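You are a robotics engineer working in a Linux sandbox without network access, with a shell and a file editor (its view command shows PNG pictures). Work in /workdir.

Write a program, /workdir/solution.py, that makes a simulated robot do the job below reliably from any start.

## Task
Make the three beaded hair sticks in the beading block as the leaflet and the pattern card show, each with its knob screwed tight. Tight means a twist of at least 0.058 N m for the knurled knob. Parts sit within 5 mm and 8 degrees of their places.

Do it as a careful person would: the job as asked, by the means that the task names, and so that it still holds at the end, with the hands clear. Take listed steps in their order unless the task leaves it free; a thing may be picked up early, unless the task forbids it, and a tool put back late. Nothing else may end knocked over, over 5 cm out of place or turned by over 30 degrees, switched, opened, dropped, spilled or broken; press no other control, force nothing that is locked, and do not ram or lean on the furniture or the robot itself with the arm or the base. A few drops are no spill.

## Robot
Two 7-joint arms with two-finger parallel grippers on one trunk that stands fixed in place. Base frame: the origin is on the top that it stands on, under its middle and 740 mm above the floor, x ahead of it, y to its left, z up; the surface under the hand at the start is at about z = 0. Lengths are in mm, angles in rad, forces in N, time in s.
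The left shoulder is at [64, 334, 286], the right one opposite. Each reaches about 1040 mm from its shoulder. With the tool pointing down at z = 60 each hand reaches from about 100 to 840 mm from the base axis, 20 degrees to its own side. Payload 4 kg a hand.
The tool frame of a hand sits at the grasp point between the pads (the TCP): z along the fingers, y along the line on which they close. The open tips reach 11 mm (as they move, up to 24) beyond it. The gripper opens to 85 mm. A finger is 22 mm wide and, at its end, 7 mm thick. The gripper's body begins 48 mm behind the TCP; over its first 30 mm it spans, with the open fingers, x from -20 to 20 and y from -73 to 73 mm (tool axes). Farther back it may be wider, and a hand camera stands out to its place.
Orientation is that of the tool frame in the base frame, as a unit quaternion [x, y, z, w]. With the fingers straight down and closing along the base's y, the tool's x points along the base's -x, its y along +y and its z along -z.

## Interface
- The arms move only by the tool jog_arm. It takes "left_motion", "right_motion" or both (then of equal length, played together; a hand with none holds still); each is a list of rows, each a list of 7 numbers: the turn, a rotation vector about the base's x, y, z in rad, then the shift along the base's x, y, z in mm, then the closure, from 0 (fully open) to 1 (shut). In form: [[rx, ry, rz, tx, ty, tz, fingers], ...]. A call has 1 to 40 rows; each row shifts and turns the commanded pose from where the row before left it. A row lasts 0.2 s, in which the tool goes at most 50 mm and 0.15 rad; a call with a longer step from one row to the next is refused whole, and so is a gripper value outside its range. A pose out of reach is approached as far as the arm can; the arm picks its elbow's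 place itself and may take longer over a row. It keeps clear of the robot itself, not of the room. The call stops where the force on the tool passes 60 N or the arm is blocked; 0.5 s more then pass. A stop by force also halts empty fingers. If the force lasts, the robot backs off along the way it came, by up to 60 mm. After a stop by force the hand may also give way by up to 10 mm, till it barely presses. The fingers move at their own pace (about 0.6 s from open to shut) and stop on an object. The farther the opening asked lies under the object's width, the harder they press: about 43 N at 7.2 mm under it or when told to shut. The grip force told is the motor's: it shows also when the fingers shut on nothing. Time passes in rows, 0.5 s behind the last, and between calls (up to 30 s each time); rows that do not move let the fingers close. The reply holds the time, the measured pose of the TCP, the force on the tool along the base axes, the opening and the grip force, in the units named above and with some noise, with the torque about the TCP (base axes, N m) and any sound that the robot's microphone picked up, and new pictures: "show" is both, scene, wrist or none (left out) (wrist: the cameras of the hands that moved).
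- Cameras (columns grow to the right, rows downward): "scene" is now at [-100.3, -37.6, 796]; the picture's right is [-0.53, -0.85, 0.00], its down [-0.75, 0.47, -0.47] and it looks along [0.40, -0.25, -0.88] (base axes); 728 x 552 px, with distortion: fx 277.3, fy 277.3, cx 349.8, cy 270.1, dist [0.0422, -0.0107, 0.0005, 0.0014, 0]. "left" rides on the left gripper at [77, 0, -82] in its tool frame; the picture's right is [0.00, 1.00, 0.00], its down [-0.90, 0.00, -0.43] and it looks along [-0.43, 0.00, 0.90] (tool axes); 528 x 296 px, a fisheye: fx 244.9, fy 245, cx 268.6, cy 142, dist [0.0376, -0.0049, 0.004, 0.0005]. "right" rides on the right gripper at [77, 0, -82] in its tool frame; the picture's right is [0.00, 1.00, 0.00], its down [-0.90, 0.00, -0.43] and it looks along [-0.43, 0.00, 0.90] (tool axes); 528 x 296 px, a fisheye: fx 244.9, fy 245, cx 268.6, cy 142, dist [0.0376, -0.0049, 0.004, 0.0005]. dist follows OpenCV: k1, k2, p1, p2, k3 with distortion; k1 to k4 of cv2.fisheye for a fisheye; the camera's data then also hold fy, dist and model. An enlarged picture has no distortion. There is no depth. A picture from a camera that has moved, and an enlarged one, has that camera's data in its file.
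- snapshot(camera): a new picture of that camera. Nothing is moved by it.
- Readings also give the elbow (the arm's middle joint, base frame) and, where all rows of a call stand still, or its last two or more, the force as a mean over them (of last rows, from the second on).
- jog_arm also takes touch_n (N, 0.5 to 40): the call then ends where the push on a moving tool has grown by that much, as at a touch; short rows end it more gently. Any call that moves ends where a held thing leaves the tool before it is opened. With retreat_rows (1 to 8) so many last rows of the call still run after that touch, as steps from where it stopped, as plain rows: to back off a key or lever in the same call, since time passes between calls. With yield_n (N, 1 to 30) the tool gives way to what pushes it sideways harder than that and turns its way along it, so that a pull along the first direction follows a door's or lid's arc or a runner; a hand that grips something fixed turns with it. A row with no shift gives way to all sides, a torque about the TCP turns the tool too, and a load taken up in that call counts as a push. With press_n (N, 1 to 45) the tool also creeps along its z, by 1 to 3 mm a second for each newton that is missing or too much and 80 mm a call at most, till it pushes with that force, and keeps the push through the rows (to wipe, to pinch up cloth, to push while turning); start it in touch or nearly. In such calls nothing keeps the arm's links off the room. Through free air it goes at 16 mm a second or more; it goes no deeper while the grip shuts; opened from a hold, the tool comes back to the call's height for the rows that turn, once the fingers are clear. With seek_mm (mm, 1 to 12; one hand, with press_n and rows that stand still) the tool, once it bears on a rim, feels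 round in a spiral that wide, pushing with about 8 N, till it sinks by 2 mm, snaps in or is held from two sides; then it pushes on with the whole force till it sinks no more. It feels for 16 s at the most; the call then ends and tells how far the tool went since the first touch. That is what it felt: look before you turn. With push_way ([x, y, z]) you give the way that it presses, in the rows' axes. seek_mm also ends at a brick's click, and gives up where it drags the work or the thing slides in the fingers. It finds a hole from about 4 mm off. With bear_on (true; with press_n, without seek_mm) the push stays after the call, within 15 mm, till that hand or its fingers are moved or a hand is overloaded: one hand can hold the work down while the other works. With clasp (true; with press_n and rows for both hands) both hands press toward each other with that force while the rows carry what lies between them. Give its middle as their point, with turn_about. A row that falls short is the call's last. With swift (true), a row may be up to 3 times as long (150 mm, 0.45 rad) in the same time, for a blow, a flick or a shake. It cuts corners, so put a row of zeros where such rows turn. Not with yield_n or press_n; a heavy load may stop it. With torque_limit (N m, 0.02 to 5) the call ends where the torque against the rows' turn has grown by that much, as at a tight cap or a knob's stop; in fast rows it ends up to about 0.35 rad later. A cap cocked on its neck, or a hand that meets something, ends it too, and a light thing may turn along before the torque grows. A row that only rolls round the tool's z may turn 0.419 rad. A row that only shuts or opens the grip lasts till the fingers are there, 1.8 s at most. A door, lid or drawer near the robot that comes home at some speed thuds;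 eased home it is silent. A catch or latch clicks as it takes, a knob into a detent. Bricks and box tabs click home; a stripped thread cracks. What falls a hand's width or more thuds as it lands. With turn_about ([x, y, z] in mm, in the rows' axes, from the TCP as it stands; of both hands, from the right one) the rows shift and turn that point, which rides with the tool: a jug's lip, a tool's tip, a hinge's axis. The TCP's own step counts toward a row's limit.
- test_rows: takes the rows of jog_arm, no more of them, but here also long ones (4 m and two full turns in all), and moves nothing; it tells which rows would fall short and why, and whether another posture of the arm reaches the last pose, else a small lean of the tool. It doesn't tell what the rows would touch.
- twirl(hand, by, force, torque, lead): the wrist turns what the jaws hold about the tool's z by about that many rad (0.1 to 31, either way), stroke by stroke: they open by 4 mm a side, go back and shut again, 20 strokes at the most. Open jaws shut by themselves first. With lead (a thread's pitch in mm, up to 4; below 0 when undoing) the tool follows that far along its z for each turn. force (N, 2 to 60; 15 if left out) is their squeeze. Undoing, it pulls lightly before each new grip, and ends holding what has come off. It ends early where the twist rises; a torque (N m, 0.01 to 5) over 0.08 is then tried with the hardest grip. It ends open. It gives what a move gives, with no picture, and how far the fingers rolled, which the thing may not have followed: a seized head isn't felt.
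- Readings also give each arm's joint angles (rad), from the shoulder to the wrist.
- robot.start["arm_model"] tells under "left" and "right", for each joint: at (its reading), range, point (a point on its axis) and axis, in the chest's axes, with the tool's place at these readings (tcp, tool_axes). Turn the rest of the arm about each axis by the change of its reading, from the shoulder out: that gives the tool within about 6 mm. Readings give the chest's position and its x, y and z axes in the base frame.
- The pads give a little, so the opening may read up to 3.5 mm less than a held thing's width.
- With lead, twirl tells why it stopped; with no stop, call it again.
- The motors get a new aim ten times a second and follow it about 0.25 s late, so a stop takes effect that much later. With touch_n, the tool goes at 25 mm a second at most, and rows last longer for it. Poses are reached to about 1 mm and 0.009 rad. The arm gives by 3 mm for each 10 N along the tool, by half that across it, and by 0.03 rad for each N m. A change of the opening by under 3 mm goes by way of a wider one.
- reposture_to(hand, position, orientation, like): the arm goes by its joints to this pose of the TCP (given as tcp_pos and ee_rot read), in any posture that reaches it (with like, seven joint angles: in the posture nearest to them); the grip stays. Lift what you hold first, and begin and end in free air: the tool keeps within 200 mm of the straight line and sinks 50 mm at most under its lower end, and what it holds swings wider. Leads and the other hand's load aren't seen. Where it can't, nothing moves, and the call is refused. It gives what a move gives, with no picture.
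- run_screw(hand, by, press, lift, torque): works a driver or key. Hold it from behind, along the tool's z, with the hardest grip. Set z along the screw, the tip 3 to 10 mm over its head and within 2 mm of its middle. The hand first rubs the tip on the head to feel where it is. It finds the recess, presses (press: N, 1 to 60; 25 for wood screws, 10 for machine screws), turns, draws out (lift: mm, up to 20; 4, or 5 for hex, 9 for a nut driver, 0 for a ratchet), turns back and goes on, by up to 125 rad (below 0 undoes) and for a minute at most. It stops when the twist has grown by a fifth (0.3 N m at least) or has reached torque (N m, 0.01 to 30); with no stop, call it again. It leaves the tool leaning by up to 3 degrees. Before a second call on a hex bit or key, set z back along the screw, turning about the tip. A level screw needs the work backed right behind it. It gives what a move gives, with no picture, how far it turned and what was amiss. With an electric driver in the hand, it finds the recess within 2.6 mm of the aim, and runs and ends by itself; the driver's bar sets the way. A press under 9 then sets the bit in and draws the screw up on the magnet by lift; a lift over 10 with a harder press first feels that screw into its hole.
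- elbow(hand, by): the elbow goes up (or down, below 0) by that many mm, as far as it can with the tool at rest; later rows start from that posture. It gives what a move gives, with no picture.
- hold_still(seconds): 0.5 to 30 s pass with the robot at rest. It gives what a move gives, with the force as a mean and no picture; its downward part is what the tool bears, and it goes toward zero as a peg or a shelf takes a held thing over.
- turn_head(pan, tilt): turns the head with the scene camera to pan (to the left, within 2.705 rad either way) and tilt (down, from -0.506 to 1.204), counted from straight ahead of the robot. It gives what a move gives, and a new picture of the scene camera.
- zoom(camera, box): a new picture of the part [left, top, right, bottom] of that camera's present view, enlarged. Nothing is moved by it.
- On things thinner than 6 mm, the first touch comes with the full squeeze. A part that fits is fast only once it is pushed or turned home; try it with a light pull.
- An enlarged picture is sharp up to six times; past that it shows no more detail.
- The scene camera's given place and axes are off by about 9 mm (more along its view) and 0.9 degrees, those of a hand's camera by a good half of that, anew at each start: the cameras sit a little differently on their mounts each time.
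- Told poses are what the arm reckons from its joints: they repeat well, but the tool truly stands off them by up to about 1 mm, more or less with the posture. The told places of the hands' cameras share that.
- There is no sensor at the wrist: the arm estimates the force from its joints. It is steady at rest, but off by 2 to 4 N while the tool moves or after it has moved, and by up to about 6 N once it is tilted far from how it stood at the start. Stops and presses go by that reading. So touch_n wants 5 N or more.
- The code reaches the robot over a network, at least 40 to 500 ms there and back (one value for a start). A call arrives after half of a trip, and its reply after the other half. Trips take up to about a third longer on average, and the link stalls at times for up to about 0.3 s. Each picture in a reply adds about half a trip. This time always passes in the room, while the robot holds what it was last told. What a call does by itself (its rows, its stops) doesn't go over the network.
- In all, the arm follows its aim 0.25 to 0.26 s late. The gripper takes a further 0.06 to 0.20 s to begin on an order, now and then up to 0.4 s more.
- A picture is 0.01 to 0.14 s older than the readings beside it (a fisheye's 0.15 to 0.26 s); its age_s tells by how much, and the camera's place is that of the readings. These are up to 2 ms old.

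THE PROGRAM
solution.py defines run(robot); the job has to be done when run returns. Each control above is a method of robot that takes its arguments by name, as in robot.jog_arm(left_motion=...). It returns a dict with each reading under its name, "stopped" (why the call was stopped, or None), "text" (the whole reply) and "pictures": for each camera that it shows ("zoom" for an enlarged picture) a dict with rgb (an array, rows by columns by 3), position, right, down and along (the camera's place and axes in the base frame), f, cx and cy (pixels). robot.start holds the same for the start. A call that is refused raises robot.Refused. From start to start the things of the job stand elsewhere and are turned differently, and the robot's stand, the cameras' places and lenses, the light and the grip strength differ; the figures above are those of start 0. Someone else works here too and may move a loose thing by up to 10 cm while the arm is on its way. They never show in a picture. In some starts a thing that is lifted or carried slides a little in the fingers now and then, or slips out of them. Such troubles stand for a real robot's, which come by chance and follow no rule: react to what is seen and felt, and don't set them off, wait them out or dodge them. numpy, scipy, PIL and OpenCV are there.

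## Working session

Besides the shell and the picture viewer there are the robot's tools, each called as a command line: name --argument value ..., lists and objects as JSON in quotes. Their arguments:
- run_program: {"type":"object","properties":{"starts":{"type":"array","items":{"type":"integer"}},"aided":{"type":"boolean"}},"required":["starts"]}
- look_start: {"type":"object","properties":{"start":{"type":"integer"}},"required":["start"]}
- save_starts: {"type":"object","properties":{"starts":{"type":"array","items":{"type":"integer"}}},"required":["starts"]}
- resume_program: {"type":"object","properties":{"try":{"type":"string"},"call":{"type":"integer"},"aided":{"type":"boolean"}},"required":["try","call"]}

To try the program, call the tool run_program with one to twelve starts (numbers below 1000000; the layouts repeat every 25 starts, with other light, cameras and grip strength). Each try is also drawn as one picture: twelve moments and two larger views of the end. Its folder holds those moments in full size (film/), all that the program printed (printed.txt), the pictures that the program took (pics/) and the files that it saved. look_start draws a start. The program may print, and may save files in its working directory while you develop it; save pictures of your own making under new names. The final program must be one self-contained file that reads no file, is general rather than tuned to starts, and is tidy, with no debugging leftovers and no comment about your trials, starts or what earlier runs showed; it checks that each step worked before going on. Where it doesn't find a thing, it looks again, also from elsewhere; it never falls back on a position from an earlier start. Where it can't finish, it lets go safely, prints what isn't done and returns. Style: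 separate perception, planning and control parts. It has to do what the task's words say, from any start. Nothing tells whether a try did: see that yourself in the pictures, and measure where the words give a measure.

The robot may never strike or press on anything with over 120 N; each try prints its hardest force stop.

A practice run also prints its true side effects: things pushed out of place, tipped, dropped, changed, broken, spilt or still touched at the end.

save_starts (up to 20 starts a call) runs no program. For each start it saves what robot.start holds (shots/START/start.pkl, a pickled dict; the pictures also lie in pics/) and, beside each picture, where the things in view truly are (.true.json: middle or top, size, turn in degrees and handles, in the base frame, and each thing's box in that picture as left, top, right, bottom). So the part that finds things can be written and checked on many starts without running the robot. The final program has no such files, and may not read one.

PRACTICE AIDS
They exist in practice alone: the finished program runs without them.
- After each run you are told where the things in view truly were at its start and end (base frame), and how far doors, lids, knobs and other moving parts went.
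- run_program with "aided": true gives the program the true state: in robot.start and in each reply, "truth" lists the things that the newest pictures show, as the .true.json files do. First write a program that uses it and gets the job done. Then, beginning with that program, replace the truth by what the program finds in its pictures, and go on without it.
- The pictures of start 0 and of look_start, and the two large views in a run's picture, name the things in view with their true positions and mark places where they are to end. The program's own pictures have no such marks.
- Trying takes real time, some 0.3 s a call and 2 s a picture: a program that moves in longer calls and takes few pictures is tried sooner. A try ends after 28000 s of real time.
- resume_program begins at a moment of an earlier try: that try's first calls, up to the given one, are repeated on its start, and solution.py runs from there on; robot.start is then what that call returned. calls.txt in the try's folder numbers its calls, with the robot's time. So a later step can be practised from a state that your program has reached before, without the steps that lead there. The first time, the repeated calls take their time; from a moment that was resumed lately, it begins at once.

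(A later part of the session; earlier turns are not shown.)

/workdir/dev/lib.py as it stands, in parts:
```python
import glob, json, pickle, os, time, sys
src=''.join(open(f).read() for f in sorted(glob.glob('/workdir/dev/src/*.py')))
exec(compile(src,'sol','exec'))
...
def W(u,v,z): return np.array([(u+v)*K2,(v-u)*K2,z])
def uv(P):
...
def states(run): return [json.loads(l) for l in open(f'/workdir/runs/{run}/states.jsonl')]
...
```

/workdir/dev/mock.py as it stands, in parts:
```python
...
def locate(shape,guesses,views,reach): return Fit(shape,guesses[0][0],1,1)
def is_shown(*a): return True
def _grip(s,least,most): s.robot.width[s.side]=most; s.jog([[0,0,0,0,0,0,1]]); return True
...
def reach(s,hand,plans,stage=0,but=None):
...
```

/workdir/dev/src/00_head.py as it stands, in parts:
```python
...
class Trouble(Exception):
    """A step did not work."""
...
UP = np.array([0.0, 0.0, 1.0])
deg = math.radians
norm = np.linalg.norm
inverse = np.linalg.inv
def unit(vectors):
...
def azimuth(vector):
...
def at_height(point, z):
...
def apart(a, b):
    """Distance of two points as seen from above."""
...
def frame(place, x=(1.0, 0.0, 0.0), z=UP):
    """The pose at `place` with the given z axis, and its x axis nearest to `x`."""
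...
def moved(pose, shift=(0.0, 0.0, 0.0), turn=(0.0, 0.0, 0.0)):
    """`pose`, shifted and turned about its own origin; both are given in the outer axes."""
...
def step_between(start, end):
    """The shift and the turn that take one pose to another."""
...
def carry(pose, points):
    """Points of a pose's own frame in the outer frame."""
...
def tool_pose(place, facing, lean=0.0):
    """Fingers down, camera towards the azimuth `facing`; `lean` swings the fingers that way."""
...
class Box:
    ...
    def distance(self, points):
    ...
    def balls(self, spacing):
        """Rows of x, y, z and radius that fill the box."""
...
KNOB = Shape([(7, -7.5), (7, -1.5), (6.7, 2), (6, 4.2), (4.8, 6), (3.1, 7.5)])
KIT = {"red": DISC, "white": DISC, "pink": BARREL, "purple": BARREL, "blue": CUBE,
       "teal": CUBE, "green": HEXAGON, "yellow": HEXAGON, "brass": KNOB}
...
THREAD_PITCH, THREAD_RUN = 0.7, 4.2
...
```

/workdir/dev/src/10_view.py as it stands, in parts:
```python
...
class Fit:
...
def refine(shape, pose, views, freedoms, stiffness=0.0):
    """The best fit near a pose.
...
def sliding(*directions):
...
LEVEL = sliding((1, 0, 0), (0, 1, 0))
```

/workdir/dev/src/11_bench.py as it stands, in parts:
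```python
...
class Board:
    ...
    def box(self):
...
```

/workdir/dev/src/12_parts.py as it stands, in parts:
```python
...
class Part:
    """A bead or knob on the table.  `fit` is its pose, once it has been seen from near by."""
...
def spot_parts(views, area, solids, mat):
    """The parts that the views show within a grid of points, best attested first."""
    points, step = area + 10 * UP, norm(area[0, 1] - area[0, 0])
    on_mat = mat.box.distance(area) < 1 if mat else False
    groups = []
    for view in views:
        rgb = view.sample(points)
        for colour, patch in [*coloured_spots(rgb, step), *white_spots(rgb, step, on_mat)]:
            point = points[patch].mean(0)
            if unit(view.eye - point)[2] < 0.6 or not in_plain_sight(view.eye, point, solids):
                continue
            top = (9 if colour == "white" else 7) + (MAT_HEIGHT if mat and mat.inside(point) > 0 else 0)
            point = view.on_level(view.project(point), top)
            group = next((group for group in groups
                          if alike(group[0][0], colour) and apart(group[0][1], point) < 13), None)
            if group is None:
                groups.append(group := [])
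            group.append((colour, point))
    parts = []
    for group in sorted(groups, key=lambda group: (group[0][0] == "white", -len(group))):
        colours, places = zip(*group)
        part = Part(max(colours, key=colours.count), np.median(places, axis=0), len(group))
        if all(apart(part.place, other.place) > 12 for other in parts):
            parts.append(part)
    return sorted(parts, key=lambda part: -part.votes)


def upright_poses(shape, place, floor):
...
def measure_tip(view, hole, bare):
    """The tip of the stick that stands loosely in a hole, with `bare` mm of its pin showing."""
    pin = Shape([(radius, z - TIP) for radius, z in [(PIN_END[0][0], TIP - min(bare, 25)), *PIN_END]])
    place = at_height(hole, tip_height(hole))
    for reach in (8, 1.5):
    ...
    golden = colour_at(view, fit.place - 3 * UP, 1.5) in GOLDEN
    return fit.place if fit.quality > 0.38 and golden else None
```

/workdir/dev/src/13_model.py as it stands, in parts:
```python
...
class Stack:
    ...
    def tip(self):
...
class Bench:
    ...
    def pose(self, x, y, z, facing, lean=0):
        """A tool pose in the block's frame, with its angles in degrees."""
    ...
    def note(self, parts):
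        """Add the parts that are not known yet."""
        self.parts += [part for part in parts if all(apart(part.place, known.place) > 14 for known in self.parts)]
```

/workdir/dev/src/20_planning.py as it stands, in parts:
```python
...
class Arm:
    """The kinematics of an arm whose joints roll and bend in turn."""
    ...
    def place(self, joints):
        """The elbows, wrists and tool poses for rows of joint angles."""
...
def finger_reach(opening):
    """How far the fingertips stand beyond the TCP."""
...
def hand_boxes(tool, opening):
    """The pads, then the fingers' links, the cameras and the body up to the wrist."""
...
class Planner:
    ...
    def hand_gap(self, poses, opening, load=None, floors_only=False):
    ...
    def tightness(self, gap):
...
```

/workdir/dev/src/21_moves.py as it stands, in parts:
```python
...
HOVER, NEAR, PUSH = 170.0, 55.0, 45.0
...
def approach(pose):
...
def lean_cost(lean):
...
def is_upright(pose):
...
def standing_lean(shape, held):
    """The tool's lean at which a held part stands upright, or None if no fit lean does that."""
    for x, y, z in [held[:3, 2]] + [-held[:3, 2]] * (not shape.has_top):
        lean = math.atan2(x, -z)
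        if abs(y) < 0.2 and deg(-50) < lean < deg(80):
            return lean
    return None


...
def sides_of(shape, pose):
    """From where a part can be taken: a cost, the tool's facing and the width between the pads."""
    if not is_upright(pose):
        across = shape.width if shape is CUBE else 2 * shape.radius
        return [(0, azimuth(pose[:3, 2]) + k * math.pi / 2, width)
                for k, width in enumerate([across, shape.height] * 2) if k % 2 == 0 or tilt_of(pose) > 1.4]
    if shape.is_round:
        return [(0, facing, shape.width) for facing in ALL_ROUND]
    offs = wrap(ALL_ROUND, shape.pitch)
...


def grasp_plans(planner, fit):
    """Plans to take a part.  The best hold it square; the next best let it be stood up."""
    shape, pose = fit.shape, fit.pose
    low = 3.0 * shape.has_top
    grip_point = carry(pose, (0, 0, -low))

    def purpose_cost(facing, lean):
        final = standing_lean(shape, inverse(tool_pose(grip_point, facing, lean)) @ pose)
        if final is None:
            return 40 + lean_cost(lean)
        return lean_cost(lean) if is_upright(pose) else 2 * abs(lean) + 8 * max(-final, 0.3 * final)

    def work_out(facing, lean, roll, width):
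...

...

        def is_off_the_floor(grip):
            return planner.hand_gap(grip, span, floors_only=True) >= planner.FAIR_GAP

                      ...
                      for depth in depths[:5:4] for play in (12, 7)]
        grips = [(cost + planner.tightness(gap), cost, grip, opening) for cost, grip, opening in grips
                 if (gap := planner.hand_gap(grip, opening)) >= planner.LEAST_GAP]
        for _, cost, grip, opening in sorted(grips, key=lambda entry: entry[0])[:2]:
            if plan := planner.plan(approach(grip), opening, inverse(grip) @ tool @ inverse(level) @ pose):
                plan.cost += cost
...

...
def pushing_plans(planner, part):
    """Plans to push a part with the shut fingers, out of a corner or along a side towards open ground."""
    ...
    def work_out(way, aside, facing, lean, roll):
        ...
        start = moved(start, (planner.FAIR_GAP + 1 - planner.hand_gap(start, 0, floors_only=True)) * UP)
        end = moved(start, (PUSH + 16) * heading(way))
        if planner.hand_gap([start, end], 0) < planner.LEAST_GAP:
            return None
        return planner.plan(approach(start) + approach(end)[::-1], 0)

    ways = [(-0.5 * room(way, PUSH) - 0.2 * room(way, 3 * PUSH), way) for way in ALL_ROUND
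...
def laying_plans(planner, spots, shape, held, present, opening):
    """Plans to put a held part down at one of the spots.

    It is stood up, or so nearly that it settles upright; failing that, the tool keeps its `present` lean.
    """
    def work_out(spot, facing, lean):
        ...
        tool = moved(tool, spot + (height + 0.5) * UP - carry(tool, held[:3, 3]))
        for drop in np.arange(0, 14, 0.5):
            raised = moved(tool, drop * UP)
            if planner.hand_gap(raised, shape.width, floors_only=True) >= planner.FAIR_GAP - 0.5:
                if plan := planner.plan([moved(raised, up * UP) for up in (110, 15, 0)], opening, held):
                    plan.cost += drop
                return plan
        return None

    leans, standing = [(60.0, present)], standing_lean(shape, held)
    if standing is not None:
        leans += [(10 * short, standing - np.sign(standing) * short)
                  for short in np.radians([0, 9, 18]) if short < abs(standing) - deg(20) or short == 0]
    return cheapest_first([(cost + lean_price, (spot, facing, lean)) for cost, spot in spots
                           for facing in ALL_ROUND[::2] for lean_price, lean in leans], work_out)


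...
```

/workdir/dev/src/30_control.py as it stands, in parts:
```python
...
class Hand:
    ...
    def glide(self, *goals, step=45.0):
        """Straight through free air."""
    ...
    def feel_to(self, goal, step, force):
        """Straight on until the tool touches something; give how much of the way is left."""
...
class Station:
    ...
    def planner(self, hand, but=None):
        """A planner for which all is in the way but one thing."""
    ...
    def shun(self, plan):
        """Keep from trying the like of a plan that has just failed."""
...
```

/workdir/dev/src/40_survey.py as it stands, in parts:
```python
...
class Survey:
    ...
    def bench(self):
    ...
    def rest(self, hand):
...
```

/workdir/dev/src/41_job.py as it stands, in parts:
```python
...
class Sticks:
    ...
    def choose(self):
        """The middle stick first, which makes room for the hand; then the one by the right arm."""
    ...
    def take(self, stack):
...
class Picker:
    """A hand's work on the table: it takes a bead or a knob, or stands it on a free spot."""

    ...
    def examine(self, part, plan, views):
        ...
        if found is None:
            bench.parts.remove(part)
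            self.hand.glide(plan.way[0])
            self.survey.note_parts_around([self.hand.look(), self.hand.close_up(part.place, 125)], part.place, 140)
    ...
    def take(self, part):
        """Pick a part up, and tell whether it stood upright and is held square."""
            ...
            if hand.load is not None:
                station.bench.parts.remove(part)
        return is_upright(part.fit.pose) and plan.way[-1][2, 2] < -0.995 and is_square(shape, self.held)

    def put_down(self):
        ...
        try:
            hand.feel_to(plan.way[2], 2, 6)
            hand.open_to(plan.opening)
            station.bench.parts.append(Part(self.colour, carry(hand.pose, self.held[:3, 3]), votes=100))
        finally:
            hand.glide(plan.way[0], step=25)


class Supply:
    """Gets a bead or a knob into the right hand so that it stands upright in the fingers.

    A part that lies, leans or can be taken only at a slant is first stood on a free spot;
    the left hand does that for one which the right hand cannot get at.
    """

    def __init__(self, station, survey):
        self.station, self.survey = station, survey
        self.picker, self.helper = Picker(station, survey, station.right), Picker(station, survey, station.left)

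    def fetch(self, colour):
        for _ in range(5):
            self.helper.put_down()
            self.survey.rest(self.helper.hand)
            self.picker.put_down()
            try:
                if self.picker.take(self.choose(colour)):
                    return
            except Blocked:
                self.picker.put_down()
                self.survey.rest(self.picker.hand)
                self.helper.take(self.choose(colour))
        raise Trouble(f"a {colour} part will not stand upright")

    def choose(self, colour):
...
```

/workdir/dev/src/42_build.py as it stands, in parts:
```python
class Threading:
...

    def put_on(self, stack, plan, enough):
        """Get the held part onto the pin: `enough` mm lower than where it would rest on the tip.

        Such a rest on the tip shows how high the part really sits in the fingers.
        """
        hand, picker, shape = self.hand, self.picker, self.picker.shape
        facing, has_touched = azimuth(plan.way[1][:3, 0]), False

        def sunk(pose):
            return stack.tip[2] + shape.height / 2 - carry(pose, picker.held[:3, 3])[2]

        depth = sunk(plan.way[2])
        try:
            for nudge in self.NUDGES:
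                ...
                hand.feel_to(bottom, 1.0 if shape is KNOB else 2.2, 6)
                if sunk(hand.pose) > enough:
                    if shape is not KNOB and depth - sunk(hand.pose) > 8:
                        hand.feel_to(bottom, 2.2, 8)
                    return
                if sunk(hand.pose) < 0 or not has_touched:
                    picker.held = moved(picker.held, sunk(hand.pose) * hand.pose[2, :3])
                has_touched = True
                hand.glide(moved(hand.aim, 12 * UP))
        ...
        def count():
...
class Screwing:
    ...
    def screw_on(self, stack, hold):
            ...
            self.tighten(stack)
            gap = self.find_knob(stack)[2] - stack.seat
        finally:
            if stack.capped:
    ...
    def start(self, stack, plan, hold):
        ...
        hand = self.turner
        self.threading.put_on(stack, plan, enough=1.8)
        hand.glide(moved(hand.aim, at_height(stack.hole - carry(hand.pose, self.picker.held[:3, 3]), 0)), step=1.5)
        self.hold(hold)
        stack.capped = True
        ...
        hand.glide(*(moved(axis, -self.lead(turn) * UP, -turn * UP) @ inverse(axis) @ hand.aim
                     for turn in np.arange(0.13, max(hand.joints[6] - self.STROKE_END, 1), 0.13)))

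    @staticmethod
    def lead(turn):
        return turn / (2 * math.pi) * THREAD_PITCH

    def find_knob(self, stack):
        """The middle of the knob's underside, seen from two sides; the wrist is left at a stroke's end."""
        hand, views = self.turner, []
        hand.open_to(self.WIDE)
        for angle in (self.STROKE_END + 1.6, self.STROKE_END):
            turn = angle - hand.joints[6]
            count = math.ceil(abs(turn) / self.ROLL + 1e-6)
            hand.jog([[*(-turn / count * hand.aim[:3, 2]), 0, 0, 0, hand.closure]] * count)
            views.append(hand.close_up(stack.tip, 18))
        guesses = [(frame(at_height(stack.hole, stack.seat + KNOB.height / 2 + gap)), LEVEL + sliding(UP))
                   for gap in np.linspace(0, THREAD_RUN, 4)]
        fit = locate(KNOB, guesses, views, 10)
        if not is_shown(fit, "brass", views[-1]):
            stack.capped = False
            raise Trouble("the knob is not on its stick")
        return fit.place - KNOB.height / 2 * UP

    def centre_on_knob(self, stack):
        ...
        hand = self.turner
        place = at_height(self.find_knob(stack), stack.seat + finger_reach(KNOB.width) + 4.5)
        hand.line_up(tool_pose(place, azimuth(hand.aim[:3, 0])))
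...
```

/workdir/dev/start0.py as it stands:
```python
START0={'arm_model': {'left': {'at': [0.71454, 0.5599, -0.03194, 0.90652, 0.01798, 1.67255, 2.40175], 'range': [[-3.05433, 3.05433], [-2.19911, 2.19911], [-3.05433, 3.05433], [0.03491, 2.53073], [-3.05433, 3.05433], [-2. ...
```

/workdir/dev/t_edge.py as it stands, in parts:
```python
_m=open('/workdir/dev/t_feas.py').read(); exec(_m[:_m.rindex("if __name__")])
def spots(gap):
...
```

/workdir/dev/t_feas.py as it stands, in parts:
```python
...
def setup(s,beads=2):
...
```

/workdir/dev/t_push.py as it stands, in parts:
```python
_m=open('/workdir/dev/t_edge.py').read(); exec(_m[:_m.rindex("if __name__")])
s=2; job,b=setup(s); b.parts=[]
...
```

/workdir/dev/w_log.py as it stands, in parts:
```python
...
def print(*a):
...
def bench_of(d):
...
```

```bash
cd /workdir; cat > dev/tmp.py <<'E'
_m=open('/workdir/dev/t_edge.py').read(); exec(_m[:_m.rindex("if __name__")])
job,b=setup(2); b.parts=[]
for col in('brass','pink','yellow','red'):
  sh=KIT[col]; P=W(700,60,sh.width/2); part=Part(col,P,9); pose=frame(P,UP,W(.27,.96,0)); pl=job.station.planner(job.station.right,part)
  seen=set(); print(col)
  for p in itertools.islice(grasp_plans(pl,Fit(sh,pose,1,1)),40):
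    e=p.way[-1]; l=round(math.degrees(math.atan2(e[2,0],-e[2,2]))); f=standing_lean(sh,p.held)
    if f is None or abs(e[2,1])>.05 or (l,round(f,1)) in seen: continue
    seen.add((l,round(f,1))); D=[]
    for short in np.radians([0,9,18]):
        tool=tool_pose(P,0,f-np.sign(f)*short); ax=abs((tool@p.held)[2,2]); h=sh.height/2*ax+sh.width/2*math.sqrt(max(1-ax**2,0))
        tool=moved(tool,at_height(P,h+.5)-carry(tool,p.held[:3,3])); D.append(round(max(0,pl.FAIR_GAP-.5-pl.hand_gap(tool,sh.width,floors_only=True)),1))
    print('  lean',l,'final',round(math.degrees(f)),'cost',round(p.cost,1),'held',p.held[:3,3].round(1),'drops',D)
E
python dev/tmp.py
```

```text
brass
pink
  lean -12 final 78 cost 7.0 held [ 3.5  0.  20.3] drops [np.float64(13.7), np.float64(7.6), np.float64(6.3)]
  lean -25 final 65 cost 7.0 held [ 3.5 -0.  21.8] drops [np.float64(7.9), np.float64(6.1), np.float64(4.1)]
  lean -35 final 55 cost 7.5 held [ 6.   0.  20.8] drops [np.float64(9.7), np.float64(7.3), np.float64(4.8)]
  lean 68 final -22 cost 12.1 held [-8.   0.  19.3] drops [np.float64(5.5), np.float64(1.8), 0]
  lean 58 final -32 cost 12.9 held [-8.   0.  19.3] drops [np.float64(8.0), np.float64(4.7), np.float64(1.2)]
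  lean 48 final -42 cost 14.0 held [-8.   0.  19.3] drops [np.float64(10.2), np.float64(7.2), np.float64(4.1)]
yellow
  lean -12 final 78 cost 6.8 held [ 3.5  0.  19.7] drops [np.float64(14.8), np.float64(8.8), np.float64(7.5)]
  lean -25 final 65 cost 6.8 held [ 3.5 -0.  21.2] drops [np.float64(9.2), np.float64(7.3), np.float64(5.3)]
  lean -35 final 55 cost 7.4 held [ 8.   0.  19.2] drops [np.float64(13.2), np.float64(10.8), np.float64(8.1)]
  lean 68 final -22 cost 12.1 held [-8.   0.  19.2] drops [np.float64(6.5), np.float64(2.8), 0]
  lean 58 final -32 cost 12.9 held [-8.   0.  19.2] drops [np.float64(9.1), np.float64(5.7), np.float64(2.1)]
  lean 48 final -42 cost 14.0 held [-8.   0.  19.2] drops [np.float64(11.2), np.float64(8.2), np.float64(5.0)]
red
  lean -25 final 65 cost 6.0 held [ 3.5 -0.  19.2] drops [np.float64(11.5), np.float64(9.6), np.float64(7.5)]
  lean -12 final 78 cost 6.6 held [ 3.5  0.  19.2] drops [np.float64(16.4), np.float64(10.1), np.float64(8.6)]
  lean -35 final 55 cost 6.7 held [ 3.5  0.  20.2] drops [np.float64(10.4), np.float64(8.0), np.float64(5.4)]
  lean 68 final -22 cost 11.6 held [-6.   0.  19.2] drops [np.float64(7.2), np.float64(3.5), 0]
  lean 58 final -32 cost 12.4 held [-6.   0.  19.2] drops [np.float64(9.5), np.float64(6.1), np.float64(2.5)]
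  lean 48 final -42 cost 13.5 held [-6.   0.  19.2] drops [np.float64(11.3), np.float64(8.3), np.float64(5.0)]
```

```bash
cd /workdir; cat > dev/tmp.py <<'E'
exec(open('/workdir/dev/lib.py').read())
a=Arm(START0,'right'); b=bench_of(states('030_start0')[-1])
for q,z in(([-0.8, 1.28, -0.23, 0.88, -0.66, 1.82, 2.34],26.7),([-0.93, 0.89, -0.01, 2.12, 1.5, -1.18, -0.15],26.7),([-0.44, 0.73, 0.27, 2.37, 0.73, -1.11, -0.2],22)):
    e,w,p=a.place(np.array(q)); p=p[0]; p[2,3]=z
    print('lean',math.degrees(math.atan2(p[2,0],-p[2,2])),'dir',uv(p[:3,2]),'tcp',uv(p[:3,3]),'wrist',uv(p[:3,3]-310*p[:3,2]))
    for k,bx in enumerate(hand_boxes(p,13.5)): B=bx.balls(4); print('  ',k,round((B[:,2]-B[:,3]).min(),1),round((b.mat.box.distance(B[:,:3])-B[:,3]).min(),1),round(min((norm(B[:,:3]-g,axis=1)-B[:,3]).min() for g in b.mat.pegs),1),end=';')
    print()
print(b.mat.pegs[:2])
E
python dev/tmp.py
```

```text
lean 68.76679938109427 dir [-0.66  0.66 -0.36] tcp [734.29  57.58  26.7 ] wrist [ 939.52 -145.82  138.97]
   0 7.6 66.0 91.2;   1 12.6 47.7 73.1;   2 7.7 81.3 107.6;   3 12.7 66.7 93.2;   4 21.3 20.9 32.0;   5 21.6 67.3 89.8;   6 18.1 24.7 47.3;   7 21.2 16.7 28.4;   8 36.5 28.2 32.9;   9 84.1 80.6 90.3;   10 95.7 87.4 86.2;   11 23.3 15.0 19.1;
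lean 68.78407568157053 dir [ 0.24  0.9  -0.36] tcp [715.2   37.23  26.7 ] wrist [ 640.41 -241.92  138.88]
   0 7.7 59.4 85.1;   1 12.8 39.9 65.7;   2 7.5 53.8 79.7;   3 12.5 33.1 57.9;   4 21.8 26.3 42.3;   5 21.1 17.2 27.6;   6 17.9 17.7 37.2;   7 21.0 12.7 21.0;   8 36.1 27.8 27.3;   9 84.0 75.8 79.2;   10 95.4 87.1 87.5;   11 23.2 14.9 20.7;
lean 59.753487531705474 dir [ 0.61  0.61 -0.5 ] tcp [756.01  39.77  22.  ] wrist [ 566.02 -148.97  178.15]
   0 0.3 61.7 88.4;   1 7.3 48.4 75.5;   2 0.3 46.4 71.7;   3 7.3 29.8 54.8;   4 21.0 53.5 77.4;   5 21.1 15.6 27.0;   6 16.5 14.7 32.8;   7 23.6 15.3 26.4;   8 42.3 34.0 36.5;   9 85.8 79.3 89.7;   10 106.4 98.1 96.7;   11 34.4 26.1 27.7;
[array([ 551.13, -607.69,   10.  ]), array([ 515.8 , -643.07,   10.  ])]
```

```bash
cd /workdir; python - <<'E'
def sub(p,*pairs):
    p='dev/src/'+p; s=open(p).read()
    for a,b in pairs:
        assert s.count(a)==1,(p,a,s.count(a))
        s=s.replace(a,b)
    open(p,'w').write(s)
sub('21_moves.py',
('''    """The tool's lean at which a held part stands upright, or None if no fit lean does that."""''',
 '''    """The tool's lean at which a held part stands upright, or None if none near a fit lean does that."""'''),
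('''        if abs(y) < 0.2 and deg(-50) < lean < deg(80):
            return lean
    return None
''','''        if abs(y) < 0.2 and deg(-65) < lean < deg(91):
            return lean
    return None


def settling_leans(shape, held):
    """The leans at which a held part settles upright when it is let go.

    Each has a cost, for the part's tilt and for its fall if the fingertips reach the table before it.
    """
    exact, found = standing_lean(shape, held), []
    for short in () if exact is None else np.radians([0, 10, 21]):
        lean = exact - np.sign(exact) * short
        if deg(-50) < lean < deg(70) and (short == 0 or short < abs(exact) - deg(20)):
            x, _, z = held[:3, 3]
            tips = (finger_reach(shape.width) - z) * math.cos(lean) + x * math.sin(lean) + 11 * abs(math.sin(lean))
            rim = shape.height / 2 * math.cos(short) + shape.width / 2 * math.sin(short)
            found.append((10 * short + max(tips + 0.5 - rim, 0), lean))
    return found
'''),
('''    low = 3.0 * shape.has_top
''','''    low = 3.0 * (shape.has_top and is_upright(pose))
'''),
('''        final = standing_lean(shape, inverse(tool_pose(grip_point, facing, lean)) @ pose)
        if final is None:
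            return 40 + lean_cost(lean)
        return lean_cost(lean) if is_upright(pose) else 2 * abs(lean) + 8 * max(-final, 0.3 * final)
''','''        if not settling_leans(shape, inverse(tool_pose(grip_point, facing, lean)) @ pose):
            return 40 + lean_cost(lean)
        return lean_cost(lean) if is_upright(pose) else 2 * abs(lean)
'''),
('''        def is_off_the_floor(grip):
''','''        def held_by(grip):
            return inverse(grip) @ tool @ inverse(level) @ pose

        def is_off_the_floor(grip):
'''),
('''        grips = [(cost + planner.tightness(gap), cost, grip, opening) for cost, grip, opening in grips
''','''        if not is_upright(pose):
            grips = [(cost + min(settling_leans(shape, held_by(grip)), default=[0])[0], grip, opening)
                     for cost, grip, opening in grips]
        grips = [(cost + planner.tightness(gap), cost, grip, opening) for cost, grip, opening in grips
'''),
('''opening, inverse(grip) @ tool @ inverse(level) @ pose):''','''opening, held_by(grip)):'''),
('''        return planner.plan(approach(start) + approach(end)[::-1], 0)
''','''        return planner.plan([*approach(start), end], 0)
'''),
('''    """Plans to put a held part down at one of the spots.

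    It is stood up, or so nearly that it settles upright; failing that, the tool keeps its `present` lean.
    """''','''    """Plans to put a held part down at one of the spots: upright, or else with the tool's `present` lean."""'''),
('''        for drop in np.arange(0, 14, 0.5):
            raised = moved(tool, drop * UP)
            if planner.hand_gap(raised, shape.width, floors_only=True) >= planner.FAIR_GAP - 0.5:
                if plan := planner.plan([moved(raised, up * UP) for up in (110, 15, 0)], opening, held):
                    plan.cost += drop
                return plan
        return None

    leans, standing = [(60.0, present)], standing_lean(shape, held)
    if standing is not None:
        leans += [(10 * short, standing - np.sign(standing) * short)
                  for short in np.radians([0, 9, 18]) if short < abs(standing) - deg(20) or short == 0]
''','''        fall = max(planner.FAIR_GAP - 0.5 - planner.hand_gap(tool, shape.width, floors_only=True), 0)
        if fall > 14:
            return None
        return planner.plan([moved(tool, (fall + rise) * UP) for rise in (110, 15, 0)], opening, held)

    leans = [(60.0, present), *settling_leans(shape, held)]
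'''))
sub('41_job.py',
('''    """A hand's work on the table: it takes a bead or a knob, or stands it on a free spot."""''',
 '''    """A hand's work on the table: it takes a bead or a knob, stands it on a free spot, or pushes it."""'''),
('''            hand.feel_to(plan.way[2], 2, 6)
''','''            if hand.feel_to(plan.way[2], 2, 6) > 2.5:
                hand.feel_to(moved(plan.way[2], UP), 1, 8)
'''),
('''            hand.glide(plan.way[0], step=25)


class Supply:''','''            hand.glide(plan.way[0], step=25)

    def push(self, part):
        """Push a part to where the fingers have more room round it."""
        station, hand = self.station, self.hand
        plan = station.reach(hand, pushing_plans(station.planner(hand, part), part), 1, part)
        hover, near, start, end = plan.way
        station.shun(plan)
        if hand.feel_to(start, 5, 8) < 2.5:
            pushed = max(PUSH - hand.feel_to(end, 3, 8), 0)
            part.place, part.fit = part.place + pushed * unit(step_between(start, end)[0]), None
            hand.glide(start, step=20)
        hand.glide(near, hover, step=30)


class Supply:'''),
('''    A part that lies, leans or can be taken only at a slant is first stood on a free spot;
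    the left hand does that for one which the right hand cannot get at.
''','''    A part that lies, leans or can be taken only at a slant is first stood on a free spot;
    the left hand does that for one which the right hand cannot get at.  One that neither
    hand can grip is pushed out of its corner.
'''),
('''        for _ in range(5):
            self.helper.put_down()
            self.survey.rest(self.helper.hand)
            self.picker.put_down()
            try:
                if self.picker.take(self.choose(colour)):
                    return
            except Blocked:
                self.picker.put_down()
                self.survey.rest(self.picker.hand)
                self.helper.take(self.choose(colour))
        raise Trouble(f"a {colour} part will not stand upright")
''','''        for _ in range(6):
            if self.go_for(colour):
                return
        raise Trouble(f"a {colour} part will not stand upright")

    def go_for(self, colour):
        """Work on a part by the first means for which there is room; tell whether it is now ready in the hand."""
        for means, picker in itertools.product((Picker.take, Picker.push), (self.picker, self.helper)):
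            other = self.helper if picker is self.picker else self.picker
            other.put_down()
            self.survey.rest(other.hand)
            picker.put_down()
            part = self.choose(colour)
            try:
                return means(picker, part) and picker is self.picker
            except Blocked:
                pass
        self.station.bench.forget(part)
        raise Trouble(f"neither hand can get at the {colour} part")
'''),
('''            bench.parts.remove(part)
            self.hand.glide''','''            bench.forget(part)
            self.hand.glide'''),
('''                station.bench.parts.remove(part)
''','''                station.bench.forget(part)
'''))
sub('13_model.py',
('''        self.parts += [part for part in parts if all(apart(part.place, known.place) > 14 for known in self.parts)]
''','''        self.parts += [part for part in parts if all(apart(part.place, known.place) > 14 for known in self.parts)]

    def forget(self, part):
        self.parts = [known for known in self.parts if known is not part]
'''))
sub('12_parts.py',
('''        if all(apart(part.place, other.place) > 12 for other in parts):
''','''        is_free = all(solid.distance(at_height(part.place, 3)) > 0 for solid in solids)
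        if is_free and all(apart(part.place, other.place) > 12 for other in parts):
'''),
('''    return fit.place if fit.quality > 0.38 and golden else None
''','''    return fit.place if fit.quality > 0.38 and golden else None


def measure_knob(hole, seat, views):
    """The knob on the stick in a hole, at most its thread's run above its seat, or None if it is not there."""
    guesses = [(frame(at_height(hole, seat + KNOB.height / 2 + gap)), LEVEL + sliding(UP))
               for gap in np.linspace(0, THREAD_RUN, 4)]
    fit = locate(KNOB, guesses, views, 10)
    return fit.place if is_shown(fit, "brass", views[-1]) else None


def measure_gap(hole, knob, bead, views):
    """How far a knob stands above the top bead, whose shape is given."""
    axis, closed = unit(knob - hole), (KNOB.height + bead.height) / 2
    knob = refine(KNOB, frame(knob, z=axis), views, LEVEL + sliding(UP)).place
    guesses = [(frame(knob - (closed + gap) * axis, pose[:3, 0], axis), freedoms + sliding(UP))
               for gap in np.linspace(0, THREAD_RUN, 3) for pose, freedoms in upright_poses(bead, knob, 0)]
    return (knob - locate(bead, guesses, views, 1).place) @ axis - closed
'''))
sub('42_build.py',
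('''    def put_on(self, stack, plan, enough):
        """Get the held part onto the pin: `enough` mm lower than where it would rest on the tip.

        Such a rest on the tip shows how high the part really sits in the fingers.
        """
        hand, picker, shape = self.hand, self.picker, self.picker.shape
        facing, has_touched = azimuth(plan.way[1][:3, 0]), False

        def sunk(pose):
            return stack.tip[2] + shape.height / 2 - carry(pose, picker.held[:3, 3])[2]

        depth = sunk(plan.way[2])
''','''    def sunk(self, stack, tool):
        """How far the held part's underside is below the pin's tip at a pose of the tool."""
        return stack.tip[2] + self.picker.shape.height / 2 - carry(tool, self.picker.held[:3, 3])[2]

    def note_rest(self, stack, tool):
        """Where the held part has rested on the pin's tip shows how high it really sits in the fingers."""
        self.picker.held = moved(self.picker.held, self.sunk(stack, tool) * tool[2, :3])

    def put_on(self, stack, plan, enough):
        """Get the held part onto the pin: `enough` mm lower than where it would rest on the tip."""
        hand, picker, shape = self.hand, self.picker, self.picker.shape
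        facing, depth, has_touched = azimuth(plan.way[1][:3, 0]), self.sunk(stack, plan.way[2]), False
'''),
('''                if sunk(hand.pose) > enough:
                    if shape is not KNOB and depth - sunk(hand.pose) > 8:
''','''                if (sunk := self.sunk(stack, hand.pose)) > enough:
                    if shape is not KNOB and depth - sunk > 8:
'''),
('''                if sunk(hand.pose) < 0 or not has_touched:
                    picker.held = moved(picker.held, sunk(hand.pose) * hand.pose[2, :3])
''','''                if sunk < 0 or not has_touched:
                    self.note_rest(stack, hand.pose)
'''),
('''            gap = self.find_knob(stack)[2] - stack.seat
''','''            knob, views = self.find_knob(stack)
            gap = measure_gap(stack.hole, knob, KIT[stack.wanted[-1]], views)
'''),
('''        self.threading.put_on(stack, plan, enough=1.8)
''','''        self.threading.put_on(stack, plan, enough=1.8)
        rested = hand.pose
'''),
('''self.STROKE_END, 1), 0.13)))
''','''self.STROKE_END, 1), 0.13)))
        if not self.resists_pull():
            stack.capped = False
            self.threading.note_rest(stack, rested)
            raise Trouble("the knob has not caught its thread")

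    def resists_pull(self):
        hand, start = self.turner, self.turner.aim
        if hand.feel_to(moved(start, 10 * UP), 1, 7) < 4:
            return False
        hand.glide(start)
        return True
'''),
('''        """The middle of the knob's underside, seen from two sides; the wrist is left at a stroke's end."""''',
 '''        """The knob's middle, and the views of it from two sides; the wrist is left at a stroke's end."""'''),
('''        guesses = [(frame(at_height(stack.hole, stack.seat + KNOB.height / 2 + gap)), LEVEL + sliding(UP))
                   for gap in np.linspace(0, THREAD_RUN, 4)]
        fit = locate(KNOB, guesses, views, 10)
        if not is_shown(fit, "brass", views[-1]):
            stack.capped = False
            raise Trouble("the knob is not on its stick")
        return fit.place - KNOB.height / 2 * UP
''','''        if (knob := measure_knob(stack.hole, stack.seat, views)) is None:
            stack.capped = False
            raise Trouble("the knob is not on its stick")
        return knob, views
'''),
('''at_height(self.find_knob(stack), stack.seat''','''at_height(self.find_knob(stack)[0], stack.seat'''))
E
sed -i 's/^def is_shown(\*a): return True/def is_shown(*a): return True\ndef measure_gap(*a): return 0\nScrewing.resists_pull=lambda s:True/' dev/mock.py
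cat > dev/tmp.py <<'E'
_m=open('/workdir/dev/t_edge.py').read(); exec(_m[:_m.rindex("if __name__")])
job,b=setup(5); b.parts=[]
for col in('brass','pink','yellow','red','teal'):
 for ax in (W(.27,.96,0),W(-1,0,0),W(0,-1,0),W(1,0,0)):
  sh=KIT[col]; P=W(700,-220,sh.width/2); part=Part(col,P,9); pose=frame(P,UP,ax); pl=job.station.planner(job.station.right,part); t=time.time()
  p=next(grasp_plans(pl,Fit(sh,pose,1,1)))
  e=p.way[-1]; l=round(math.degrees(math.atan2(e[2,0],-e[2,2])))
  print(col,'  lean',l,'cost',round(p.cost,1),'held',p.held[:3,3].round(1),[(round(float(c),1),round(math.degrees(a))) for c,a in settling_leans(sh,p.held)],round(time.time()-t,1))
E
python dev/tmp.py; python dev/t_lie.py | cut -c1-400
```

```text
brass   lean 0 cost 7.2 held [-3.5  0.  19.3] [(3.7, 69)] 0.4
brass   lean 0 cost 8.8 held [-3.5  0.  19.3] [(3.7, 69)] 0.2
brass   lean 0 cost 6.0 held [-3.5 -0.  19.3] [(3.7, 69)] 0.2
brass   lean 0 cost 6.1 held [-3.5  0.  19.3] [(3.7, 69)] 0.2
pink   lean 0 cost 6.3 held [-3.5  0.  19.3] [(3.7, 69)] 0.6
pink   lean 0 cost 6.2 held [-3.5  0.  19.3] [(3.7, 69)] 0.4
pink   lean 0 cost 6.1 held [-3.5 -0.  19.3] [(3.7, 69)] 0.5
pink   lean 0 cost 6.2 held [-3.5  0.  19.3] [(3.7, 69)] 0.4
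yellow   lean 0 cost 7.1 held [-7.  -0.  19.2] [(3.7, 69)] 0.6
yellow   lean 0 cost 7.0 held [-7.   0.  19.2] [(3.7, 69)] 0.4
yellow   lean 0 cost 6.9 held [-7.   0.  19.2] [(3.7, 69)] 0.5
yellow   lean 0 cost 7.0 held [-7.  -0.  19.2] [(3.7, 69)] 0.4
red   lean 0 cost 7.1 held [-7.  -0.  19.2] [(3.7, 69)] 0.6
red   lean 0 cost 7.0 held [-7.   0.  19.2] [(3.7, 69)] 0.4
red   lean 0 cost 6.8 held [-7.   0.  19.2] [(3.7, 69)] 0.6
red   lean 0 cost 7.0 held [-7.  -0.  19.2] [(3.7, 69)] 0.4
teal   lean 0 cost 6.5 held [-3.5  0.  19.3] [(3.9, 69)] 0.6
teal   lean 0 cost 6.4 held [-3.5  0.  19.3] [(3.9, 69)] 0.4
teal   lean 0 cost 6.3 held [-3.5 -0.  19.3] [(3.9, 69)] 0.5
teal   lean 0 cost 6.4 held [-3.5  0.  19.3] [(3.9, 69)] 0.4
0 yellow ok 4 take:f15 l0 c3 g5 z37 5s | take:f-0 l-12 c21 g2 z30 2s | take:f-0 l-12 c21 g2 z30 1s | put_down:f45 l57 c17 g8 z23 9s | take:f15 l0 c3 g30 z47 9s | take:f11 l0 c1 g9 z26 2s | take:f11 l0 c1 g9 z26 1s
0 yellow ok 4 take:f15 l0 c3 g5 z37 5s | take:f6 l-12 c18 g2 z30 2s | take:f6 l-12 c18 g2 z30 1s | put_down:f45 l57 c14 g8 z23 9s | take:f15 l0 c3 g27 z45 9s | take:f11 l0 c1 g9 z26 1s | take:f11 l0 c1 g9 z26 1s
0 yellow ok 3 take:f15 l0 c3 g5 z37 5s | take:f-9 l-12 c24 g2 z30 3s | take:f-9 l-12 c24 g2 z30 1s | put_down:f45 l57 c19 g8 z23 9s | take:f15 l0 c3 g31 z49 9s | take:f11 l0 c1 g9 z26 2s | take:f11 l0 c1 g9 z26 1s
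2 brass ok 9 take:f-45 l0 c14 g32 z207 6s | take:f-0 l0 c26 g3 z29 6s [cpu2.7] | take:f-0 l0 c26 g3 z29 1s [cpu2.7] | put_down:f-75 l0 c6 g14 z31 5s | take:f-75 l0 c1 g21 z38 2s | take:f-75 l0 c2 g9 z26 2s | take:f-75 l0 c2 g9 z26 1s
9 teal ok 3 take:f-15 l0 c14 g24 z207 4s | take:f135 l58 c19 g6 z24 10s | take:f135 l58 c17 g6 z24 1s | put_down:f-135 l58 c5 g9 z25 5s | take:f-135 l0 c2 g20 z38 5s | take:f-97 l0 c2 g9 z26 3s | take:f-97 l0 c1 g9 z26 1s
9 teal ok 8 take:f-15 l0 c14 g24 z207 4s | take:f105 l68 c30 g9 z22 10s [cpu3.0] | take:f105 l68 c28 g9 z22 1s [cpu3.1] | put_down:f-135 l68 c6 g9 z22 6s | take:f-135 l0 c2 g20 z38 5s | take:f-97 l0 c2 g9 z26 3s | take:f-97 l0 c1 g9 z26 1s
9 teal ok 3 take:f-15 l0 c14 g24 z207 4s | take:f105 l68 c18 g9 z22 10s | take:f105 l68 c16 g9 z22 1s | put_down:f-135 l68 c6 g9 z22 6s | take:f-135 l0 c2 g20 z38 5s | take:f-97 l0 c2 g9 z26 3s | take:f-97 l0 c1 g9 z26 1s
0 yellow ok 12 take:f15 l0 c3 g5 z37 5s | take:f-25 l-0 c25 g2 z29 8s [cpu5.5] | take:f-25 l-0 c25 g2 z29 1s [cpu5.5] | put_down:f15 l-0 c3 g13 z30 6s | take:f15 l0 c1 g19 z36 2s | take:f-10 l0 c2 g9 z26 5s | take:f-10 l0 c1 g9 z26 1s
0 yellow ok 5 take:f15 l0 c3 g5 z37 5s | take:f-5 l-12 c17 g2 z29 1s [cpu2.1] | take:f-5 l-12 c17 g2 z29 1s [cpu2.1] | put_down:f15 l-12 c3 g11 z30 2s | take:f15 l0 c1 g19 z36 2s | take:f-10 l0 c1 g9 z26 2s | take:f-10 l0 c1 g9 z26 1s
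10 teal ok 7 take:f165 l40 c15 g6 z37 9s | take:f180 l48 c27 g9 z26 2s [cpu2.9] | take:f180 l48 c27 g9 z26 1s [cpu2.8] | put_down:f-45 l48 c6 g9 z27 6s | take:f-75 l0 c1 g20 z37 5s | take:f-95 l0 c1 g9 z26 2s | take:f-95 l0 c1 g9 z26 1s
```

```bash
cd /workdir; sed -i 's/end = moved(start, (PUSH + 16) \* heading(way))/end = moved(start, (PUSH + 6) * heading(way))/' dev/src/21_moves.py; cat dev/t_sv2.py | head -30; cat dev/src/11_bench.py | sed -n 1,60p; cat dev/w_exp.py | cut -c1-200 | head -40
```

```text
exec(open('/workdir/dev/lib.py').read())
class FakeHand:
    def __init__(s,side): s.arm=Arm(START0,side)
class FakeStation: left=FakeHand('left'); right=FakeHand('right')
for s in map(int,sys.argv[1:]):
    S=survey_views(SURVEYS[s]); st=FakeStation(); sv=Survey(st); b=st.bench=Bench(S['block']); t=time.time()
    b.boards=find_boards(S['board']); pat=find_pattern(S['board'],b.boards)
    b.stacks=[Stack(at_height(h,50),w) for h,w in zip(carry(b.block,HOLES),pat or [()]*3)]
    sv.note_sticks(S['stick']+S['table']); b.cradle=[x.cradle() for x in b.sticks]; sv.note_parts(S['table'])
    pickle.dump(dict(block=b.block,stacks=[(x.hole,x.wanted) for x in b.stacks],boards=[(x.pose,x.width) for x in b.boards],mat=b.mat.pose,parts=[(p.colour,p.place,p.votes) for p in b.parts],sticks=[(x.pose,x.seen_from) for x in b.sticks]),open(f'dev/bench{s}.pkl','wb'))
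    T=[t for t in truths(s) if t['name'].split()[-1] in('bead','knob')]
    print('==',s,pat and pat[0][0],'sticks z',[round(x.pose[2,3]) for x in b.sticks],'boards',[(uv(x.pose[:3,3]).round()[:2].tolist(),x.width) for x in b.boards], 'mat',uv(b.mat.pose[:3,3]).round(1)[:2],uv(b.mat.pose[:3,0])[1].round(3),round(time.time()-t,1))
    out=[]
    for p in b.parts:
        t=min(T,key=lambda t:apart(t['centre'],p.place)); e=apart(t['centre'],p.place)
        if p.colour=='white' or e>=12 or p.votes<4: out.append(f"{p.colour}{p.votes}"+(f":{t['name'][:3]}{e:.0f}" if e<12 else f"@{uv(p.place)[:2].round().astype(int).tolist()}"))
    print('  ',len(b.parts),' '.join(out),'missed',[(t['name'],uv(t['centre']).round().tolist()) for t in T if min(apart(t['centre'],p.place) for p in b.parts)>12])


# ---- The block, and the seat of a hand's camera --------------------------------------

def find_block(view, centre, reach):
    """The block's frame, from three dark spots in a row on wood within `reach` of a place.

    The frame lies on the table under the middle hole, with x along the row and away from the robot.
    """
    step = 1.5
    points = grid(frame(at_height(centre, BLOCK_SIZE[2])), (-reach, reach), (-reach, reach), step)
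    rgb = view.sample(points)
    hue, saturation, value = hsv(rgb)
    wood = (hue > 12) & (hue < 50) & (saturation > 0.3) & (value > 0.15)
    ring = ring_kernel(8, 14, step)
    darker = 1 - smooth(value, 1.5 / step) / (cv2.filter2D(value, -1, ring) + 0.01)
    darker *= cv2.filter2D(wood.astype(np.float32), -1, ring) > 0.9
    spots = peaks(darker, 0.12, 8)[:60]
    rows = [(min(darker[a], darker[b], darker[c]), a, b, c)
            for a, c in itertools.combinations(spots, 2)
            if abs(apart(points[a], points[c]) - 2 * HOLE_SPACING) < 9
            for b in spots if apart(points[b], (points[a] + points[c]) / 2) < 4]
    if not rows:
        return None
    holes = np.array([points[at] for at in max(rows)[1:]])
    near, far = sorted(holes[::2], key=norm)
    return frame(at_height(holes.mean(0), 0), far - near)


def hole_ray(view, guess):
    """The direction, in the camera's own axes, of the hole near `guess`."""
    step = 0.2
    points = grid(frame(guess), (-16, 16), (-16, 16), step)
    if not view.shows(points[::20, ::20], border=2).all():
        return None
    red = smooth(view.sample(points)[..., 0], 1)
    light, dark = np.median(red), np.percentile(red, 2)
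    for patch in blobs(red < (light + dark) / 2) if dark < 0.6 * light else ():
        width = 2 * step * math.sqrt(len(patch[0]) / math.pi)
        if abs(width - HOLE_WIDTH) < 2 and np.ptp(patch, axis=1).max() * step < HOLE_WIDTH + 3:
            return view.rays(view.project(points[patch].mean(0))) @ view.pose[:3, :3]
    return None


def calibrate(views, block, doubt):
    """Set the seat of the views' camera so that all see the holes alike, and give the block's frame.

    `block` is that frame as far as it is known, which is to about `doubt` mm.
    """
    def seat_of(x):
        return moved(np.eye(4), x[:3], x[3:6] / 100)

    def block_of(x):
        return moved(block, x[6:9], x[9] / HOLE_SPACING * UP)

    def misses(x, sights):
        seat, holes = seat_of(x), carry(block_of(x), HOLES)
        seen = [(carry(inverse(told @ seat), holes[k]), ray) for told, k, ray in sights]
        off = [(point - ray * (point @ ray))[:2] / (0.1 + norm(point) / 1000) for point, ray in seen]
        return np.concatenate([*off, x / (4, 4, 6, 0.7, 0.7, 0.7, doubt, doubt, 0.4, doubt)])

STATE={'block': [[0.708145379048848, 0.7060666555869661, 0.0, 276.2922273347048], [-0.7060666555869661, 0.7081453790488481, 0.0, -331.40549246913343], [0.0, 0.0, 1.0, 0.3203516883869247], [0.0, 0.0, 0
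START0={'arm_model': {'left': {'at': [0.71454, 0.5599, -0.03194, 0.90652, 0.01798, 1.67255, 2.40175], 'range': [[-3.05433, 3.05433], [-2.19911, 2.19911], [-3.05433, 3.05433], [0.03491, 2.53073], [-3.0

def exp(robot):
    start=dict(START0); start.update({k:v for k,v in robot.start.items() if k!="pictures"})
    start["pictures"]={s:robot.snapshot(camera=s)["pictures"][s] for s in("left","right")}
    robot.start=start
    job=Job(robot); st=job.station; st.bench=bench_of(STATE); L,R=st.left,st.right
    L.seat[:],R.seat[:]=np.array(STATE["seats"]); L.closure=1; R.closure=R.closure_for(19); stack=st.bench.stacks[0]; sc=job.screwing
    def status(tag):
        r=robot.hold_still(seconds=1); print(tag,"LF",r["left_ft_force"],"LM",r["left_moment"],"grip",r["left_grasp_force"],r["left_opening"],"pos",_uv(r["left_tcp_pos"]))
    def centre():
        k=sc.find_knob(stack); print("knob",_uv(k),"gap",round(k[2]-stack.seat,1),_true(stack.hole,"stick"))
        return at_height(k,stack.seat+finger_reach(14)+4.5)
    def ladder(grip,asks):
        for t in asks:
            R.line_up(tool_pose(grip,azimuth(R.aim[:3,0])))
            r=robot.twirl(hand="right",by=1.8,force=60,torque=t,lead=.7); R._read(r); R.aim=R.pose; R.closure=R.closure_for(R.opening)
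            print(t,r["stopped"],[l for l in r["text"].split("\n") if "rolled" in l],_true(stack.hole,"stick")[-22:])
            if not r["stopped"]: return t
    home=L.aim; status("start")
    L.open_to(24); up=5.0
    x=home[:3,0]; z=home[:3,2]; print("lean",math.degrees(math.atan2(home[2,0],-home[2,2])))
    for up in (11,13,15,17,19):
        L.open_to(24); L.line_up(moved(home,up*UP)); L.grip(7,7); status(f"up {up}")
    L.open_to(24); L.line_up(moved(home,14*UP)); L.grip(7,7); status("collar"); g=centre()
    ladder(g,[.072,.08,.09,.1,.115])
    L.open_to(24); L.line_up(home); L.grip(7,7); status("shaft")
    r=robot.jog_arm(left_motion=[[0,0,0,0,0,0,1]]*10,press_n=15,push_way=home[:3,1].tolist(),bear_on=True); print(r["stopped"],r["t"]); L._read(r); status("pressed"); g=centre()
    ladder(g,[.072,.08,.09,.1,.115]); status("after")
    L.open_to(28); status("open")
def run(robot): guarded(exp, robot)
```

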